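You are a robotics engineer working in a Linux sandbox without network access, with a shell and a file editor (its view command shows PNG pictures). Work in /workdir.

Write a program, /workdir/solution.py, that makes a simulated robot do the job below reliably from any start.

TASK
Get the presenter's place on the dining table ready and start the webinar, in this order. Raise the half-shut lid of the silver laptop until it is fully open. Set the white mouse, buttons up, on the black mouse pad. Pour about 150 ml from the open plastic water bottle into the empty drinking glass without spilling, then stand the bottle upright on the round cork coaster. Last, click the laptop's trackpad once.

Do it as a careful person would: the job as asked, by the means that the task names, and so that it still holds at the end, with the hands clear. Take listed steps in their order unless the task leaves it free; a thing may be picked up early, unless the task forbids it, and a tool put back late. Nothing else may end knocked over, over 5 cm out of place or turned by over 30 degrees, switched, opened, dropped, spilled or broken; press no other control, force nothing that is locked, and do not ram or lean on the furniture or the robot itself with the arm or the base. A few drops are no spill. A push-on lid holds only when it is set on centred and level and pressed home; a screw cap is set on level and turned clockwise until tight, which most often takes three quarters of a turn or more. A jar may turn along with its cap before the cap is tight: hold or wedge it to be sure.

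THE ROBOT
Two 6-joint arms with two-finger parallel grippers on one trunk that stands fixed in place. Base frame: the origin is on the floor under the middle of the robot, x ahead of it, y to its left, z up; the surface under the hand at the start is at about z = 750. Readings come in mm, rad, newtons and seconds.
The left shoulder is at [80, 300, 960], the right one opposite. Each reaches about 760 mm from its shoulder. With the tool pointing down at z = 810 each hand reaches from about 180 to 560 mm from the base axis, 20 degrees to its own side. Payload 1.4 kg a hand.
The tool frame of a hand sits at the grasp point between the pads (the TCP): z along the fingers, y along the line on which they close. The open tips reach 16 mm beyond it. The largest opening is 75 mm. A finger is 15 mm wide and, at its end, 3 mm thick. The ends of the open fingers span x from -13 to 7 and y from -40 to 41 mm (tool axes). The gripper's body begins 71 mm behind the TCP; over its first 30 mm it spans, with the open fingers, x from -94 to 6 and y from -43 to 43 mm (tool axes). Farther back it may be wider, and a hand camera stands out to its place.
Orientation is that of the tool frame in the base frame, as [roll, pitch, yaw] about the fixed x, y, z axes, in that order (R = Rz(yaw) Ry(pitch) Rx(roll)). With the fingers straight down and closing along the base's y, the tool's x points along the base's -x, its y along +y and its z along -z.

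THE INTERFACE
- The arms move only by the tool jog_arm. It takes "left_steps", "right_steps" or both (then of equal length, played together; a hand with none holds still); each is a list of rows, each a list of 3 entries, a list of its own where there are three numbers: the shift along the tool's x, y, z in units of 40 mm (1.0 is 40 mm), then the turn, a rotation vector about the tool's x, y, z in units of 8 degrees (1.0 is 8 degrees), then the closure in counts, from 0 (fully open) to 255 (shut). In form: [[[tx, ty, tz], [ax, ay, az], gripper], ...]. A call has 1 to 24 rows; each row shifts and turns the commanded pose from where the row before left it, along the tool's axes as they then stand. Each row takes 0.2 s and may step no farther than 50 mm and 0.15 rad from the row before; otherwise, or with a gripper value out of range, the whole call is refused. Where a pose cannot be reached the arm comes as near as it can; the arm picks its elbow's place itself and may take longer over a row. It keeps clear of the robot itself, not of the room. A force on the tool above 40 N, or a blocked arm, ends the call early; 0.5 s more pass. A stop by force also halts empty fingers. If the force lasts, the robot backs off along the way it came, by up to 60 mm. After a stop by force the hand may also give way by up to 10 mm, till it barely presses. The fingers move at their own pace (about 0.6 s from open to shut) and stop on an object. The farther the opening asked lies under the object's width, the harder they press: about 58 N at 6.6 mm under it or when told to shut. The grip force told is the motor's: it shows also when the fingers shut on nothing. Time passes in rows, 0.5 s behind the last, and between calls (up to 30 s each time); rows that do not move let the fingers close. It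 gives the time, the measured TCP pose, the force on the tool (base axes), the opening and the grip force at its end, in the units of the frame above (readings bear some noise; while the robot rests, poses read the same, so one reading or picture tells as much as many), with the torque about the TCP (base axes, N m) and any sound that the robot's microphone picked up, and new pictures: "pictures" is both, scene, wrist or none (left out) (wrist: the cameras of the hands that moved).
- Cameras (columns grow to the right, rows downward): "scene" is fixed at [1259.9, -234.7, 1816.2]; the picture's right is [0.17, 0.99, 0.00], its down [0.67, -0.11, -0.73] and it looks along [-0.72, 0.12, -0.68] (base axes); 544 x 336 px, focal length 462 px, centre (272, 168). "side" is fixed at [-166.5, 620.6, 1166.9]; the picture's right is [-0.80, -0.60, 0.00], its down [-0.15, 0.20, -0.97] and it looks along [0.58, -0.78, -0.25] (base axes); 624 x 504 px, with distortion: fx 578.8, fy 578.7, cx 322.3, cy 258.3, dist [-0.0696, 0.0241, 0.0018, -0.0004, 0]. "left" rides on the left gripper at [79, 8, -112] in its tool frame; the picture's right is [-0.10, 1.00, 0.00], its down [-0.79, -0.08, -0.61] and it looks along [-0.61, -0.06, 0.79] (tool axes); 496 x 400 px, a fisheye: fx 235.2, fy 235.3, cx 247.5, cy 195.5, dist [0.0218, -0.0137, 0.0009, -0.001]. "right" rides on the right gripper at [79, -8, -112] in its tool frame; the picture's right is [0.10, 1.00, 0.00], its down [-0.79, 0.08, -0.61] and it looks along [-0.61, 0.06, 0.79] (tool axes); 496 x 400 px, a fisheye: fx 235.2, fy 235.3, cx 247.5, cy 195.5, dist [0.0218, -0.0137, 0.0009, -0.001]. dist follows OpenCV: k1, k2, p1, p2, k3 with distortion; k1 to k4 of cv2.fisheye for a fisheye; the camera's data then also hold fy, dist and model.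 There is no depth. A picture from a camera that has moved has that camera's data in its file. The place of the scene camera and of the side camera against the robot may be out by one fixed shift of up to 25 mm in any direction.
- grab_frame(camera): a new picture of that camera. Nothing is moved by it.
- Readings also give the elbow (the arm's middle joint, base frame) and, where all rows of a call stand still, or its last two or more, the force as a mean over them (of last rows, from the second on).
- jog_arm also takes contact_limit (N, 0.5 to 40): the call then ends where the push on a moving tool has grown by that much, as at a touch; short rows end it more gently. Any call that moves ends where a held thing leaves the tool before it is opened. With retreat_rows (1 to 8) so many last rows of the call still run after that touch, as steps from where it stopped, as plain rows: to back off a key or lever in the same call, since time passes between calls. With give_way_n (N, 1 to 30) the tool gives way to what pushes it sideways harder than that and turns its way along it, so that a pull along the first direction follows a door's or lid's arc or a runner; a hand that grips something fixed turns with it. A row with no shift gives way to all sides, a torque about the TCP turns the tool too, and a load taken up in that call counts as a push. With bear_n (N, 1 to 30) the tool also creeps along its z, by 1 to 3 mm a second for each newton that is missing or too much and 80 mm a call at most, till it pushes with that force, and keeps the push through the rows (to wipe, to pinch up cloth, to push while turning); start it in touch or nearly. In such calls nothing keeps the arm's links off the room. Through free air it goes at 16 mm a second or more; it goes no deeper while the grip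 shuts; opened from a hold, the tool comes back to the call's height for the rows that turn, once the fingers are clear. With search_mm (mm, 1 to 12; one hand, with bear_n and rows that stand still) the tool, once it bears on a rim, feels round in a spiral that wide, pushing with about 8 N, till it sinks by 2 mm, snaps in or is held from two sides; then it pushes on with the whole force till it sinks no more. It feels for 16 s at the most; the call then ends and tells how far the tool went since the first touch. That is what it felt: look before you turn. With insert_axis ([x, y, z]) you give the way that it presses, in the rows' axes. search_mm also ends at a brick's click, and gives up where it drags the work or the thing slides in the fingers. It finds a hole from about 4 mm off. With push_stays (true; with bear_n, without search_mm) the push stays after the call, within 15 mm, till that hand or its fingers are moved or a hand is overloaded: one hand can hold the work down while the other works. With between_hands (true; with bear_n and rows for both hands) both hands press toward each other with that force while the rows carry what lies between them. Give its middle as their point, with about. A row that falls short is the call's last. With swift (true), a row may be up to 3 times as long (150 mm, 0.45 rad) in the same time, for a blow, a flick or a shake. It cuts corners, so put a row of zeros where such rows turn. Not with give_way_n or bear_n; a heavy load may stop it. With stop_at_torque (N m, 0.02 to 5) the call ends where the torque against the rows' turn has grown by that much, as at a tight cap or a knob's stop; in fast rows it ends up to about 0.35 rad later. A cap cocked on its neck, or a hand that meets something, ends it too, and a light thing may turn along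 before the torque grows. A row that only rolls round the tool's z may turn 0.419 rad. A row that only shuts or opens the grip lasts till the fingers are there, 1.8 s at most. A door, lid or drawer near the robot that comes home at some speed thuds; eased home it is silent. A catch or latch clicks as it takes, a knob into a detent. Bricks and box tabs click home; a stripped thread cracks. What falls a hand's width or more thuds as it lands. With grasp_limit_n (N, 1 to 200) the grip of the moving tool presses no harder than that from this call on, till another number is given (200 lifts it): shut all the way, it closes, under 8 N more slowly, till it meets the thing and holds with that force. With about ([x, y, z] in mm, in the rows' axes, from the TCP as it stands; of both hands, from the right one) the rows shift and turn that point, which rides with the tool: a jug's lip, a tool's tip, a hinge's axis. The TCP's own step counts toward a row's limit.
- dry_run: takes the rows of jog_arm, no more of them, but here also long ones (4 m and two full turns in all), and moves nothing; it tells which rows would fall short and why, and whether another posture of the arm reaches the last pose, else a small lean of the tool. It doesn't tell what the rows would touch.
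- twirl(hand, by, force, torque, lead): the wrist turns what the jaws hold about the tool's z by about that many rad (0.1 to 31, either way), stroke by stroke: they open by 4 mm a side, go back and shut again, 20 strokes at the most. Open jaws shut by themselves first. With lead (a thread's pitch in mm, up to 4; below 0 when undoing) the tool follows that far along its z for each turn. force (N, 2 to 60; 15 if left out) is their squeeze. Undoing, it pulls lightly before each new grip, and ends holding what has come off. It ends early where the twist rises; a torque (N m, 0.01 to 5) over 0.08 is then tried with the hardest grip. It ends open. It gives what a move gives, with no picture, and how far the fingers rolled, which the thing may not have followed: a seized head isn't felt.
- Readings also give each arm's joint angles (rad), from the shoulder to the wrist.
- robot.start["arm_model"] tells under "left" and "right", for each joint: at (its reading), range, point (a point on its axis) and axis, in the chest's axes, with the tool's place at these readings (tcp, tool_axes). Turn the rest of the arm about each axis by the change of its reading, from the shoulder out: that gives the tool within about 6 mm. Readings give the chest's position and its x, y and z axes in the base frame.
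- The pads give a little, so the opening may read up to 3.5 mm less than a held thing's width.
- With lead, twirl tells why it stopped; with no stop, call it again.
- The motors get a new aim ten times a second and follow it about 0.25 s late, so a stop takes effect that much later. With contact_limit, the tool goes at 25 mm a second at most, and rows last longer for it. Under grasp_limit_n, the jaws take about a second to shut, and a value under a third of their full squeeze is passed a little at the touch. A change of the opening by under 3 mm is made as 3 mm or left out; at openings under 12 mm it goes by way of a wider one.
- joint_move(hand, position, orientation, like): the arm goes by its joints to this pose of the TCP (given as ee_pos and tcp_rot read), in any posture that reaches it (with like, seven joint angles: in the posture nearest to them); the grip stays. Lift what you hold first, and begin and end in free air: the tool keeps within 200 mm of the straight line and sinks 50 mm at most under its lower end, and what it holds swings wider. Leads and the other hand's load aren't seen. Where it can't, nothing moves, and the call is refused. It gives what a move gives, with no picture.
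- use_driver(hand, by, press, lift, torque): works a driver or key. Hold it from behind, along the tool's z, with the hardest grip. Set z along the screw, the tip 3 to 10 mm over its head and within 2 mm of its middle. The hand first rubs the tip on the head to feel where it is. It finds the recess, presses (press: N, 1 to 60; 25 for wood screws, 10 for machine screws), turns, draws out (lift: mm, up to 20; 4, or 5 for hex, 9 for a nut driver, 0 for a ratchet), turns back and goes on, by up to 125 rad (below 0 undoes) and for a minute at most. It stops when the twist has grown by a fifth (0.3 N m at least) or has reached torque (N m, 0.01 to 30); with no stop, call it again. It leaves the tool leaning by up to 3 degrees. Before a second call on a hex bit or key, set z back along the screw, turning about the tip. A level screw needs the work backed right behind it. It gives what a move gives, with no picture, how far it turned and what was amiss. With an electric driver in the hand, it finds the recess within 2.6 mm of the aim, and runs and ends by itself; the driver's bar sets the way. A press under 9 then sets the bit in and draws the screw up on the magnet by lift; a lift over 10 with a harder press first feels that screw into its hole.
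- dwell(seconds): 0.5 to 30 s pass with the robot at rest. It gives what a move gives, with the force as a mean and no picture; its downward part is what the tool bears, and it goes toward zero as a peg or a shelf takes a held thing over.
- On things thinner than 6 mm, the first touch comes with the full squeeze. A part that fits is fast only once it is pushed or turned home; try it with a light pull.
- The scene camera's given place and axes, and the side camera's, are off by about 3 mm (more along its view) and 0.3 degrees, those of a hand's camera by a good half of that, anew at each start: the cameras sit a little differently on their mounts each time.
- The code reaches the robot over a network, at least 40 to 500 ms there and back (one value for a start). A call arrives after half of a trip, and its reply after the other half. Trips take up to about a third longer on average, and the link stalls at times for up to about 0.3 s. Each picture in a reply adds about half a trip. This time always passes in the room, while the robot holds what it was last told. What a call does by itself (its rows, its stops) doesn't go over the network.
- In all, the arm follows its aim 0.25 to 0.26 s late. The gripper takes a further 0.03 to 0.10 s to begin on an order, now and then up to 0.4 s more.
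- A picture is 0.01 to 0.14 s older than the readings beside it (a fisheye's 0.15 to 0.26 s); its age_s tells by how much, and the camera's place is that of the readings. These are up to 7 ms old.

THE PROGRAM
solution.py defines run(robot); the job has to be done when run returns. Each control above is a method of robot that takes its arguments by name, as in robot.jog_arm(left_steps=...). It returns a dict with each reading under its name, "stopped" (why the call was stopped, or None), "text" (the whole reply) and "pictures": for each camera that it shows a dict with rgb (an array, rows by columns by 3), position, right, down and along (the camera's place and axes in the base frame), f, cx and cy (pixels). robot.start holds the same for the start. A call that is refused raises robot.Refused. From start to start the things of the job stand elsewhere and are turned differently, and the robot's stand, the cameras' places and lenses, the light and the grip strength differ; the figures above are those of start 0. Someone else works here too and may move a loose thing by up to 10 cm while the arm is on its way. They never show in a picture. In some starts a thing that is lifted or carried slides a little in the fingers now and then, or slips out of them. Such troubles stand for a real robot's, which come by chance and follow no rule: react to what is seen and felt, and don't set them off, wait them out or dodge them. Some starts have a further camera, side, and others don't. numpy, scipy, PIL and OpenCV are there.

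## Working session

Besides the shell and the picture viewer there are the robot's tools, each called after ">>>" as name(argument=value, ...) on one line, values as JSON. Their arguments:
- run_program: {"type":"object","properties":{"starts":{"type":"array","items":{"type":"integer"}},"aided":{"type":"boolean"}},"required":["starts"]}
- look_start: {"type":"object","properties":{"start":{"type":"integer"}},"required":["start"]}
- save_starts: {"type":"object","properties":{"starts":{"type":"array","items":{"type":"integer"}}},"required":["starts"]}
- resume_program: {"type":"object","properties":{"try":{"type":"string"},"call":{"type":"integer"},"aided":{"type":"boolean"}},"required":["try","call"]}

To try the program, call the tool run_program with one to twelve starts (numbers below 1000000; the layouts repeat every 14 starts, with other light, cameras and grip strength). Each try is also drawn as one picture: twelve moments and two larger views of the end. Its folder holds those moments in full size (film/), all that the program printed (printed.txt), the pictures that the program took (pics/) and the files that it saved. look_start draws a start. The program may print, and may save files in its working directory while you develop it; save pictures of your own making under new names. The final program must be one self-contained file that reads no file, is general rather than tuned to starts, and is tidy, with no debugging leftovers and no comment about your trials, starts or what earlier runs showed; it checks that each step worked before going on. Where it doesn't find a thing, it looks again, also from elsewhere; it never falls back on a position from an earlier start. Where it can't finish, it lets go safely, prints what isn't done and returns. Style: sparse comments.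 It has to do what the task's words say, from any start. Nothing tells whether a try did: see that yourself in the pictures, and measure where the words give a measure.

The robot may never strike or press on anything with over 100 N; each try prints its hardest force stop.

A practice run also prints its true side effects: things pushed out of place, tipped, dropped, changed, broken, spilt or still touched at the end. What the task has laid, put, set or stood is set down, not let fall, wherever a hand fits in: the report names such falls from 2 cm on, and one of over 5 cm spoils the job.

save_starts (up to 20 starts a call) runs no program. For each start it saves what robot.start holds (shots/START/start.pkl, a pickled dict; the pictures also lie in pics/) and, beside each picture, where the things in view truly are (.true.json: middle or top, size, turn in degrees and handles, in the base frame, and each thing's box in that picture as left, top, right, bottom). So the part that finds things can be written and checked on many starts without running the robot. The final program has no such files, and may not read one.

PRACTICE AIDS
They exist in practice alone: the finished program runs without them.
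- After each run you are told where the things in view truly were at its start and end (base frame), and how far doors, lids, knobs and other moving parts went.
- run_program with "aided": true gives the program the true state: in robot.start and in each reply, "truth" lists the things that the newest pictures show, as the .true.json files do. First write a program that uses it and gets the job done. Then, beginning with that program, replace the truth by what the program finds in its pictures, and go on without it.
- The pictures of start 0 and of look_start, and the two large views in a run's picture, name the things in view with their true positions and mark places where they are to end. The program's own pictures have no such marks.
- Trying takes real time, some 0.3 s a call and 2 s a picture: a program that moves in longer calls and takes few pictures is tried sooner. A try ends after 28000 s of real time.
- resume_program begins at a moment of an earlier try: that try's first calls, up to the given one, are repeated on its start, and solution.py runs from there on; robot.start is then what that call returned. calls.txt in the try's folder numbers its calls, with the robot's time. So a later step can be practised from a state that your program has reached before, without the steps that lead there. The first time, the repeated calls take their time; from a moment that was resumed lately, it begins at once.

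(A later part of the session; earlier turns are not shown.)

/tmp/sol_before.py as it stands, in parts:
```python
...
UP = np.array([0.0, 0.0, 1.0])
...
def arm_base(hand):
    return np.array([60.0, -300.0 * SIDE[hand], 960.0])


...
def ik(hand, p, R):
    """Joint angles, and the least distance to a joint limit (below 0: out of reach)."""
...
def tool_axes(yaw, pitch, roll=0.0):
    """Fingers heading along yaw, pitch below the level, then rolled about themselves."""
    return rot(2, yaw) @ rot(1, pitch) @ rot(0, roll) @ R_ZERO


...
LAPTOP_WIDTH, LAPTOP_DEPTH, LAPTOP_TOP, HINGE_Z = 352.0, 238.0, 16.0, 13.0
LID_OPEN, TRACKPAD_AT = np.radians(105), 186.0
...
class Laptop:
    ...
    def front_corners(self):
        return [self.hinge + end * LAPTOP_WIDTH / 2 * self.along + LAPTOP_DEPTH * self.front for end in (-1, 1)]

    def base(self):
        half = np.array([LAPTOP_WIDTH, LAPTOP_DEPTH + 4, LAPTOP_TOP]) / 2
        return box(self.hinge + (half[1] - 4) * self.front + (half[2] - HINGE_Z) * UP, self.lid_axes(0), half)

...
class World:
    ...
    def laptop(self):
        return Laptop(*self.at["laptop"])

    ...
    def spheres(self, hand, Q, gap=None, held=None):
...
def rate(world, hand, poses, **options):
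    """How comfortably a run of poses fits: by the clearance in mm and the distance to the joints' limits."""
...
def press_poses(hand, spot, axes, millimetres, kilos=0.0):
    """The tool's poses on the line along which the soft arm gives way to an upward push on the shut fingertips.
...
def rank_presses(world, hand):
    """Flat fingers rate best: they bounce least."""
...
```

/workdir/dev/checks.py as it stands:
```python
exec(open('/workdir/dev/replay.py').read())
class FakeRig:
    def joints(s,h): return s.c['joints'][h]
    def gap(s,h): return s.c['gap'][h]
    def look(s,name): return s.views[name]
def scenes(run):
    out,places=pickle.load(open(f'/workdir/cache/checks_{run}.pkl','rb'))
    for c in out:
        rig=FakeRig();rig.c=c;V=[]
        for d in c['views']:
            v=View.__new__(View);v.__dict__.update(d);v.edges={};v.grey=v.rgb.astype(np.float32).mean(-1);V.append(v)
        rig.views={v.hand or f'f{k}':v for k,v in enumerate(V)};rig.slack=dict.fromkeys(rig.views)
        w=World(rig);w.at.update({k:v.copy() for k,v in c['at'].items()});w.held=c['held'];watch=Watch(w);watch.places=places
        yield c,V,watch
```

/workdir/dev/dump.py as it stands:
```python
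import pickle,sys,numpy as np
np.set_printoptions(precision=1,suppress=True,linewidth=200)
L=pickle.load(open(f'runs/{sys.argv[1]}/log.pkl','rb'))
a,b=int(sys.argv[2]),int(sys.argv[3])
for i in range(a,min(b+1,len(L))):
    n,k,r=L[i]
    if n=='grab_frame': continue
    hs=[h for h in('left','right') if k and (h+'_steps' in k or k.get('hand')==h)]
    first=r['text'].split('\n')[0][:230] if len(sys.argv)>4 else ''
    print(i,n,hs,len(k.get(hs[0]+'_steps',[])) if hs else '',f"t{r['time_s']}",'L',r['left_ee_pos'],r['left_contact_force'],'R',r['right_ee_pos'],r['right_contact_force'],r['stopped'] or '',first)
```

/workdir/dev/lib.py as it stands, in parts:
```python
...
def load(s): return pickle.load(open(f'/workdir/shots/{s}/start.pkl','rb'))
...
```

View /workdir/view/a.png

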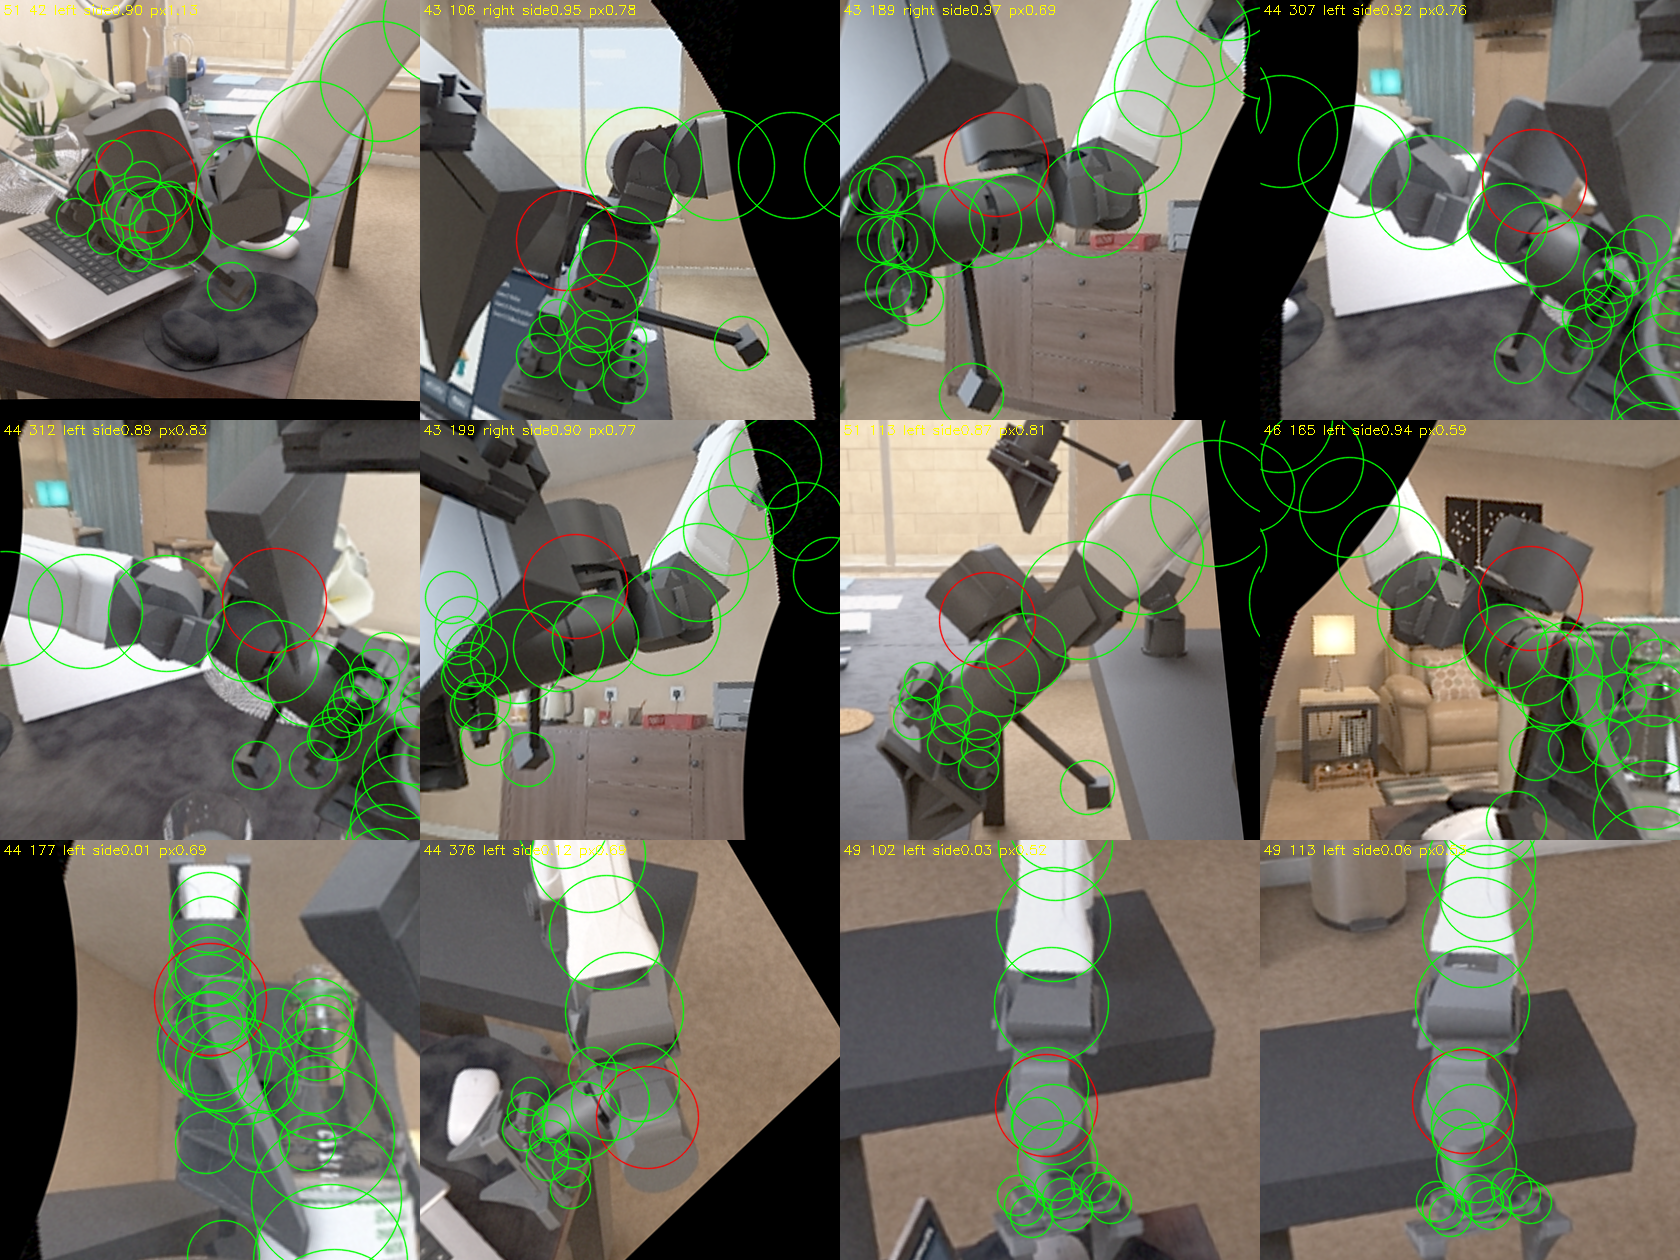

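```bash
cd /workdir; for s in 43 44 48 49 51 54 55; do grep -E "rank_presses|HEARD|click" runs/020_start$s/trace.txt | cut -c1-200; done; tail -12 runs/020_start43/trace.txt | cut -c1-200; python3 dev/dump.py 020_start43 300 315; python3 - <<'E'
import pickle,numpy as np
for s,i in ((43,310),(48,264),(49,280),(51,293),(54,294),(55,277)):
    L=pickle.load(open(f'/workdir/runs/020_start{s}/log.pkl','rb'))
    h='left' if 'left_steps' in L[i][1] else 'right'
    print(s,h,L[i-1][2][h+'_ee_pos'],L[i][2][h+'_ee_pos'],L[i][2][h+'_contact_force'],L[i][2][h+'_joint angles'],[ (t['centre'],t.get('now')) for t in L[i][2].get('truth') or [] if t['name']=='trackpad'],L[i][2].get('heard'), L[i][2]['time_s']-L[i-1][2]['time_s'])
E
cat exp/e11.py
```

```text
293 choose rank_presses['left', [591.83, 391.7, 766.0]] [1s]
310 HEARD click, click
312 click END t=383.2 [4s]
334 choose rank_presses['left', [599.87, 255.55, 766.0]] [1s]
352 HEARD click
354 click END t=401.0 [4s]
244 choose rank_presses['left', [646.09, 153.98, 766.0]] [1s]
264 HEARD click
266 click END t=327.6 [5s]
260 choose rank_presses['left', [696.61, 255.61, 766.0]] [1s]
280 HEARD click
282 click END t=371.5 [3s]
276 choose rank_presses['left', [745.78, 206.44, 766.0]] [0s]
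293 HEARD click
295 click END t=351.1 [4s]
273 choose rank_presses['left', [696.12, 205.73, 766.0]] [1s]
294 HEARD click
296 click END t=372.5 [4s]
256 choose rank_presses['left', [695.94, 253.49, 766.0]] [1s]
277 HEARD click
279 click END t=350.7 [5s]
273 check () lap -7,-2 105.7/107.1; gla -4,1; coa -7,-0; pad -6,0; mou -4,-1 [1s]
273 sight_grip 11.4 [109.8   9.5] tilt 3.8 load 0.31 true 1 err [-7.3 -2.2 -6.8] [1s]
282 set_down [ 751.1 -232.2  756. ] [0s]
286 check ('bottle',) lap -7,-2 105.7/107.1; gla -4,1; coa -7,-0; pad -6,0; mou -4,-1; bot -7,-0 [1s]
286 stand_bottle END t=348.5 [4s]
293 check ('laptop',) lap -7,-2 105.7/107.1; gla -4,1; coa -7,-0; pad -6,0; mou -4,-1; bot -7,-0 [1s]
293 choose rank_presses['left', [591.83, 391.7, 766.0]] [1s]
299 check ('laptop',) lap -7,-1 106.1/107.1; gla -4,1; coa -7,-0; pad -6,0; mou -4,-1; bot -7,-0 [1s]
306 check ('laptop',) lap -7,-1 106.1/107.1; gla -4,1; coa -7,-0; pad -6,0; mou -4,-1; bot -7,-0 [1s]
309 reach ('left', 'laptop') err [ 0.5 -0.4  0.1] [2s]
310 HEARD click, click
312 click END t=383.2 [4s]
300 jog_arm ['left'] 2 t368.5 L [636.2, 395.3, 860.7] [-0.4, 0.1, 1.8] R [263.9, -316.6, 1060.8] [-0.2, 0.0, 0.4]  
301 jog_arm ['left'] 2 t369.5 L [634.1, 392.4, 855.0] [0.0, 0.9, 1.7] R [263.9, -316.6, 1060.8] [-0.7, -0.1, 0.8]  
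302 jog_arm ['left'] 4 t371.0 L [622.8, 391.2, 831.6] [-0.7, 0.0, 1.2] R [263.9, -316.6, 1060.8] [0.1, 0.4, -0.1]  
307 jog_arm ['left'] 2 t374.1 L [621.5, 390.6, 827.1] [0.4, -0.5, 1.5] R [263.9, -316.6, 1060.7] [0.1, 0.4, 0.6]  
308 jog_arm ['left'] 5 t375.7 L [611.8, 388.3, 807.3] [-0.4, -0.2, 0.9] R [263.8, -316.6, 1060.7] [-0.5, -0.1, -0.2]  
309 jog_arm ['left'] 2 t376.8 L [610.6, 388.5, 805.8] [0.9, 0.0, 1.7] R [263.8, -316.6, 1060.7] [0.1, 0.1, 0.6]  
310 jog_arm ['left'] 9 t379.3 L [584.9, 384.3, 767.7] [1.4, 0.2, 6.2] R [263.8, -316.6, 1060.6] [-1.0, 0.2, -0.2]  
311 jog_arm ['left'] 5 t380.9 L [595.7, 387.3, 780.7] [-1.4, 0.3, -1.3] R [263.8, -316.6, 1060.6] [-0.2, 0.6, 0.3]  
312 jog_arm ['left'] 8 t383.2 L [632.1, 395.3, 846.4] [1.5, -0.4, -2.8] R [263.5, -316.7, 1060.5] [0.1, -0.1, 1.9]  
313 jog_arm ['left'] 3 t384.9 L [632.4, 395.6, 847.1] [0.4, -0.5, -2.3] R [263.5, -316.7, 1060.5] [0.3, 0.1, -0.4]  
314 jog_arm ['left'] 17 t389.0 L [265.8, 321.1, 1051.3] [0.1, -1.3, -1.6] R [263.5, -316.7, 1060.4] [0.2, 0.9, 0.6]  
315 jog_arm ['right'] 3 t390.2 L [265.8, 321.1, 1051.3] [0.6, -0.2, -1.5] R [263.5, -316.7, 1060.4] [-0.6, 0.4, 0.1]  
43 left [610.6, 388.5, 805.8] [584.9, 384.3, 767.7] [1.4, 0.2, 6.2] [-0.065, 0.826, 0.0, 1.965, -0.581, 1.655, -0.967] [([597.0, 395.0, 764.0], 1.0)] click, click 2.5
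48 left [655.8, 150.6, 824.5] [634.4, 156.9, 780.8] [1.7, -0.9, 7.9] [0.168, 0.937, 0.0, 1.703, -0.496, 1.52, 0.986] [([651.0, 157.0, 764.0], 1.0)] click 2.3999999999999773
49 left [702.6, 260.4, 823.4] [683.1, 262.2, 781.2] [3.3, 0.9, 7.4] [-0.019, 1.03, 0.0, 1.494, -0.38, 1.487, 0.963] [([701.0, 257.0, 764.0], 1.0)] click 2.6000000000000227
51 left [750.1, 193.9, 835.4] [733.3, 196.5, 791.3] [-1.4, 0.0, 7.3] [0.223, 1.203, 0.0, 1.124, -0.229, 1.635, -1.033] [([751.0, 207.0, 764.0], 1.0)] click 2.5
54 left [712.7, 208.9, 806.4] [697.1, 209.8, 773.1] [0.6, 1.0, -0.3] [0.061, 1.114, 0.0, 1.33, -0.264, 1.494, 1.035] [([701.0, 207.0, 766.0], -0.0)] click 3.099999999999966
55 left [699.2, 254.2, 820.5] [682.8, 253.5, 782.6] [1.9, 0.0, 7.3] [0.147, 1.025, 0.0, 1.517, -0.422, 1.628, -0.925] [([701.0, 257.0, 764.0], 1.0)] click 2.5

def run(robot):
    job=Job(robot);job.watch.survey();job.open_lid();job.take_stock();g=job.rig;W=job.world;rng=np.random.default_rng(1)
    job.watch.check('laptop');job.keep_near(*W.laptop.front_corners())
    h,spot,best=job.choose(rank_presses);yaw=np.arctan2(*(spot-arm_base(h))[1::-1]);sign=np.sign(ik(h,spot,best)[0][5])
    for pitch,roll in ((33,60),(38,30),(42,0)):
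        axes=tool_axes(yaw,np.radians(pitch),sign*np.radians(roll))
        P,R=press_poses(h,spot,axes,[90,60,35]);g.fingers(h,0)
        if roll==60: job.watch.travel(h,ik(h,P[0],R[0])[0])
        else: job.move(h,P[0],R[0])
        job.move(h,P[2],R[2]);g.look(h);out={};zs=[]
        for i in range(48):
            until=(0,-7,-14)[i%3];dz=rng.uniform(-2,2);s=spot+rng.uniform(-1,1,3)*[8,8,0]+dz*UP
            ax=tool_axes(yaw+rng.uniform(-.1,.1),np.radians(pitch+rng.uniform(0,2)),sign*np.radians(roll))
            P,R=press_poses(h,s,ax,[50,35]);g.anchor(h)
            g.glide(h,[g.joints(h),*ik(h,P,R)[0]],80);g.settle(h,P[1],R[1],2,1)
            job.clicks=0;n=len(robot.log);job.press(h,s,ax,until);st=any(r[2]['stopped'] for r in robot.log[n:])
            o=f"{job.clicks}{'s' if st else ''}{'+' if g.read.get('heard') and not st else ''}"
            out.setdefault(until,[]).append('.' if o=='1' else f'{o}({dz:.0f})')
        print(pitch,roll,*(f"{k}: {''.join(v)}" for k,v in out.items()))
        job.back_off(h,*(x[0] for x in press_poses(h,spot,axes,[90])))
```

```bash
cd /workdir; export OMP_NUM_THREADS=1 OPENBLAS_NUM_THREADS=1; cat runs/019_start1/printed.txt runs/019_start3/printed.txt runs/019_start9/printed.txt runs/018_start28/printed.txt runs/017_start28/printed.txt runs/016_start28/printed.txt runs/015_start28/printed.txt| cut -c1-260; cat > /tmp/p43.py <<'E'
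exec(open('/workdir/dev/checks.py').read())
np.set_printoptions(precision=2)
for run in ('020_start43','020_start44','020_start48'):
    c,V,watch=list(scenes(run))[-3];world=watch.world;laptop=world.laptop;hand='left'
    world.depth=max(p[0] for p in laptop.front_corners())+100
    spot = laptop.hinge + TRACKPAD_AT * laptop.front + (LAPTOP_TOP - HINGE_Z) * UP;out=spot-arm_base(hand)
    sc,sp,ax=rank_presses(world,hand)[0];print(run,spot,sc,np.degrees(np.arcsin(-ax[2,2])),ik(hand,sp,ax)[0])
    for pitch in (24,27,30,33,36,39):
      for roll in (-90,-75,-60,60,75,90):
        axes=tool_axes(np.arctan2(out[1],out[0]),np.radians(pitch),np.radians(roll))
        poses = press_poses(hand, spot, axes, [70, 35, 0]);Q,m=ik(hand,*poses)
        centres, radii = world.spheres(hand, Q[2:], 0)
        d=(laptop.base()(centres[0]) - radii);d[np.linalg.norm(centres[0] - spot, axis=1) < 45]=99
        if roll*ik(hand,sp,ax)[0][5]>0: print('  ',pitch,roll,'heel',d.min().round(1),d.argmin(),'rate',round(rate(world, hand, poses, skip=("laptop",), gap=0, slack={"table": 10}),1),m.min().round(2))
E
python3 /tmp/p43.py
```

```text
33 60 0: ................ -7: ................ -14: ................
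38 30 0: ................ -7: ................ -14: ................
42 0 0: ................ -7: ................ -14: .....2(-0)..........
33 60 0: ......1s(2)......... -7: ................ -14: .2(0)..............
38 30 0: ................ -7: ................ -14: ...............2(-0)
42 0 0: ................ -7: .............1s(-2).. -14: ................
33 60 0: ................ -7: ................ -14: ................
38 30 0: ................ -7: ................ -14: ................
42 0 0: .........2(0)...... -7: ...2(-1)............ -14: ...1+(-0)............
36 1.16007452772969 [650.9 141.2 784.7] 2.350588963403657
(36, 'd') ..0(0).0(-4).0(-3).0(2)0(2).0(3)...0(3)...0(0)0(2).0(-4).0(1)....0+(3)
(36, 'e') ...............................
(36, 'f') ..............................
(36, 'g') ..............................
44 1.0798518506044856 [650.9 141.2 782.3] 2.384167555197785
(44, 'd') ....2(-1)2(-3)......2(-1)...2(0)..2(2).....2(3)....
(44, 'e') ...............................
(44, 'f') ....2(1)......2(1)..2(4)........2(1)....2(-2).
(44, 'g') ......1s(4)............2(-4)..2(3).2(-0).....
52 0.7118517441213347 [650.9 141.2 779.5] 2.1737081143215367
(52, 'd') ....2(0)...........2(0)...........2(3)
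(52, 'dearly') .
(52, 'e') ............2(-3)2(2)...2(3)......2(-1)......
(52, 'f') ..2(2)...2(-0)2(4)..2(-2)....2(-0)..2(-2).2(0).........
(52, 'g') .2s(-1).....................2(2)......
39 1.146101133320201 [650.9 141.2 783.4] 2.252900106096563
(39, 'a') 1 1 1 1 1 1 1 1 1 1 1 1 1
(39, 'b') 1 1 1 1 2 1 1 1 1 1 1
(39, 'bearly') 0
(39, 'c') 1 1 1 1 1 1 2 1 1 1 1 1
(39, 'd') 1 1 2 1 1 1 1 1 1 1 1 1
(39, 'e') 1 1 1 1 1 1 1 1 1 1 1 1
52 0.5068304039409687 [650.9 141.2 779. ] 1.6855358678324845
(52, 'a') 1 1 1 1 1 1 1 2 1 2 1 1 1
(52, 'b') 1 1 1 1 1 1 1s+ 1 1 1
(52, 'bearly') 0 0
(52, 'c') 1 1 1 1 1 1 1 2 1 1 1 2
(52, 'd') 1 1 1 1 1 1 1 1 1 1 1
(52, 'dearly') 0
(52, 'e') 1 1 1 1 1 1 1 1 1 1 1 1
64 -0.4048491581040935 [650.9 141.2 775.5] 1.2514165758078286
(64, 'a') 1s+ 2+ 1+ 2+ 1+ 2+ 1+ 2s+ 1+ 1+ 1+ 1+ 1+
(64, 'b') 0+ 0s+ 0+ 0+ 0+ 0 1s+ 0 0+ 0+
(64, 'bearly') 1s+ 1s+
(64, 'c') 1s+
(64, 'cearly') 0 1s+ 2s+ 1s+ 1s+ 1s+ 0 0 0s 1s+ 1s+
(64, 'd') 0+ 0+ 0
(64, 'dearly') 0 1 1 0 0 0 0 0 0
(64, 'e') 1s+ 0s 0s 1s+ 1s+ 2s+ 1s+ 0s 0s 1s+ 0s 0s
Traceback (most recent call last):
  File "solution.py", line 1772, in run
    try: _run(L)
         ~~~~^^^
  File "solution.py", line 1705, in run
    a=g.aim[h];b=at(0.35);g.jog(h,list(zip(*fk(h,straight(h,a,b,25)[0][1:]))),1)
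                          ~~~~~^^^^^^^^^^^^^^^^^^^^^^^^^^^^^^^^^^^^^^^^^^^^^^^^^
  File "solution.py", line 549, in jog
    self.read = self.robot.jog_arm(**{hand + "_steps": rows}, **options)
                ~~~~~~~~~~~~~~~~~~^^^^^^^^^^^^^^^^^^^^^^^^^^^^^^^^^^^^^^
  File "solution.py", line 1724, in call
    r=f(**k); self.log.append((name,k,r))
Refused: row 1 steps farther than a row can; nothing moved

{9: [1, 1, 1, 1, 2, 1], 14: [1, 1, 1, 1, 1, 3], 20: [2, 1, 1, 1, 2, 1], 7: [1, 1, 1, 1, 1, 1], 5: [1, 1, 1, 1, 1, 1]}
020_start43 [591.5  391.52 766.  ] 29.442339691647483 33.0 [ 0.26  0.87  1.97 -0.69 -0.08 -1.  ]
   24 -90 heel -4.6 30 rate 23.9 0.3
   24 -75 heel 0.0 30 rate 28.0 0.35
   24 -60 heel -7.5 43 rate 21.4 0.39
   27 -90 heel 0.5 30 rate 27.7 0.4
   27 -75 heel 5.1 30 rate 28.6 0.46
   27 -60 heel -0.2 43 rate 28.8 0.5
   30 -90 heel 5.6 30 rate 28.3 0.51
   30 -75 heel 10.1 30 rate 28.8 0.57
   30 -60 heel 7.0 43 rate 28.8 0.61
   33 -90 heel 10.7 30 rate 28.5 0.52
   33 -75 heel 14.4 17 rate 28.8 0.68
   33 -60 heel 14.2 43 rate 28.8 0.72
   36 -90 heel 13.4 15 rate 28.6 0.53
   36 -75 heel 16.9 17 rate 28.8 0.79
   36 -60 heel 20.0 17 rate 28.8 0.83
   39 -90 heel 15.1 15 rate 28.7 0.53
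   39 -75 heel 19.3 17 rate 28.8 0.8
   39 -60 heel 22.3 17 rate 28.8 0.94
020_start44 [600.06 255.57 766.  ] 7.5290869873667505 57.00000000000001 [-0.01  0.95  1.38  0.26 -0.18 -0.24]
   24 -90 heel -4.6 30 rate -27.2 0.31
   24 -75 heel 0.0 30 rate -7.3 0.36
   24 -60 heel -7.5 43 rate -12.9 0.4
   27 -90 heel 0.5 30 rate -24.8 0.41
   27 -75 heel 5.1 30 rate -10.4 0.47
   27 -60 heel -0.2 43 rate -17.2 0.51
   30 -90 heel 5.6 30 rate -22.1 0.52
   30 -75 heel 10.1 30 rate -15.9 0.57
   30 -60 heel 7.0 43 rate -24.2 0.62
   33 -90 heel 10.7 30 rate -24.9 0.52
   33 -75 heel 14.4 17 rate -23.5 0.68
   33 -60 heel 14.2 43 rate -31.4 0.73
   36 -90 heel 13.4 15 rate -26.3 0.53
   36 -75 heel 16.9 17 rate -30.9 0.79
   36 -60 heel 20.0 17 rate -37.1 0.84
   39 -90 heel 15.1 15 rate -32.6 0.53
   39 -75 heel 19.3 17 rate -35.9 0.8
   39 -60 heel 22.3 17 rate -42.1 0.95
020_start48 [645.87 153.85 766.  ] 29.44233969164746 33.0 [-0.16  1.01  1.62 -0.48 -0.07 -1.  ]
   24 -90 heel -4.6 30 rate 24.9 0.5
   24 -75 heel 0.0 30 rate 28.8 0.58
   24 -60 heel -7.5 43 rate 21.9 0.62
   27 -90 heel 0.5 30 rate 28.2 0.51
   27 -75 heel 5.1 30 rate 28.8 0.68
   27 -60 heel -0.2 43 rate 28.8 0.72
   30 -90 heel 5.6 30 rate 28.3 0.51
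   30 -75 heel 10.1 30 rate 28.8 0.78
   30 -60 heel 7.0 43 rate 28.8 0.82
   33 -90 heel 10.7 30 rate 28.5 0.52
   33 -75 heel 14.4 17 rate 28.8 0.78
   33 -60 heel 14.2 43 rate 28.8 0.93
   36 -90 heel 13.4 15 rate 28.6 0.52
   36 -75 heel 16.9 17 rate 28.8 0.79
   36 -60 heel 20.0 17 rate 28.8 1.04
   39 -90 heel 15.1 15 rate 28.7 0.53
   39 -75 heel 19.3 17 rate 28.8 0.79
   39 -60 heel 22.3 17 rate 28.8 1.05
```

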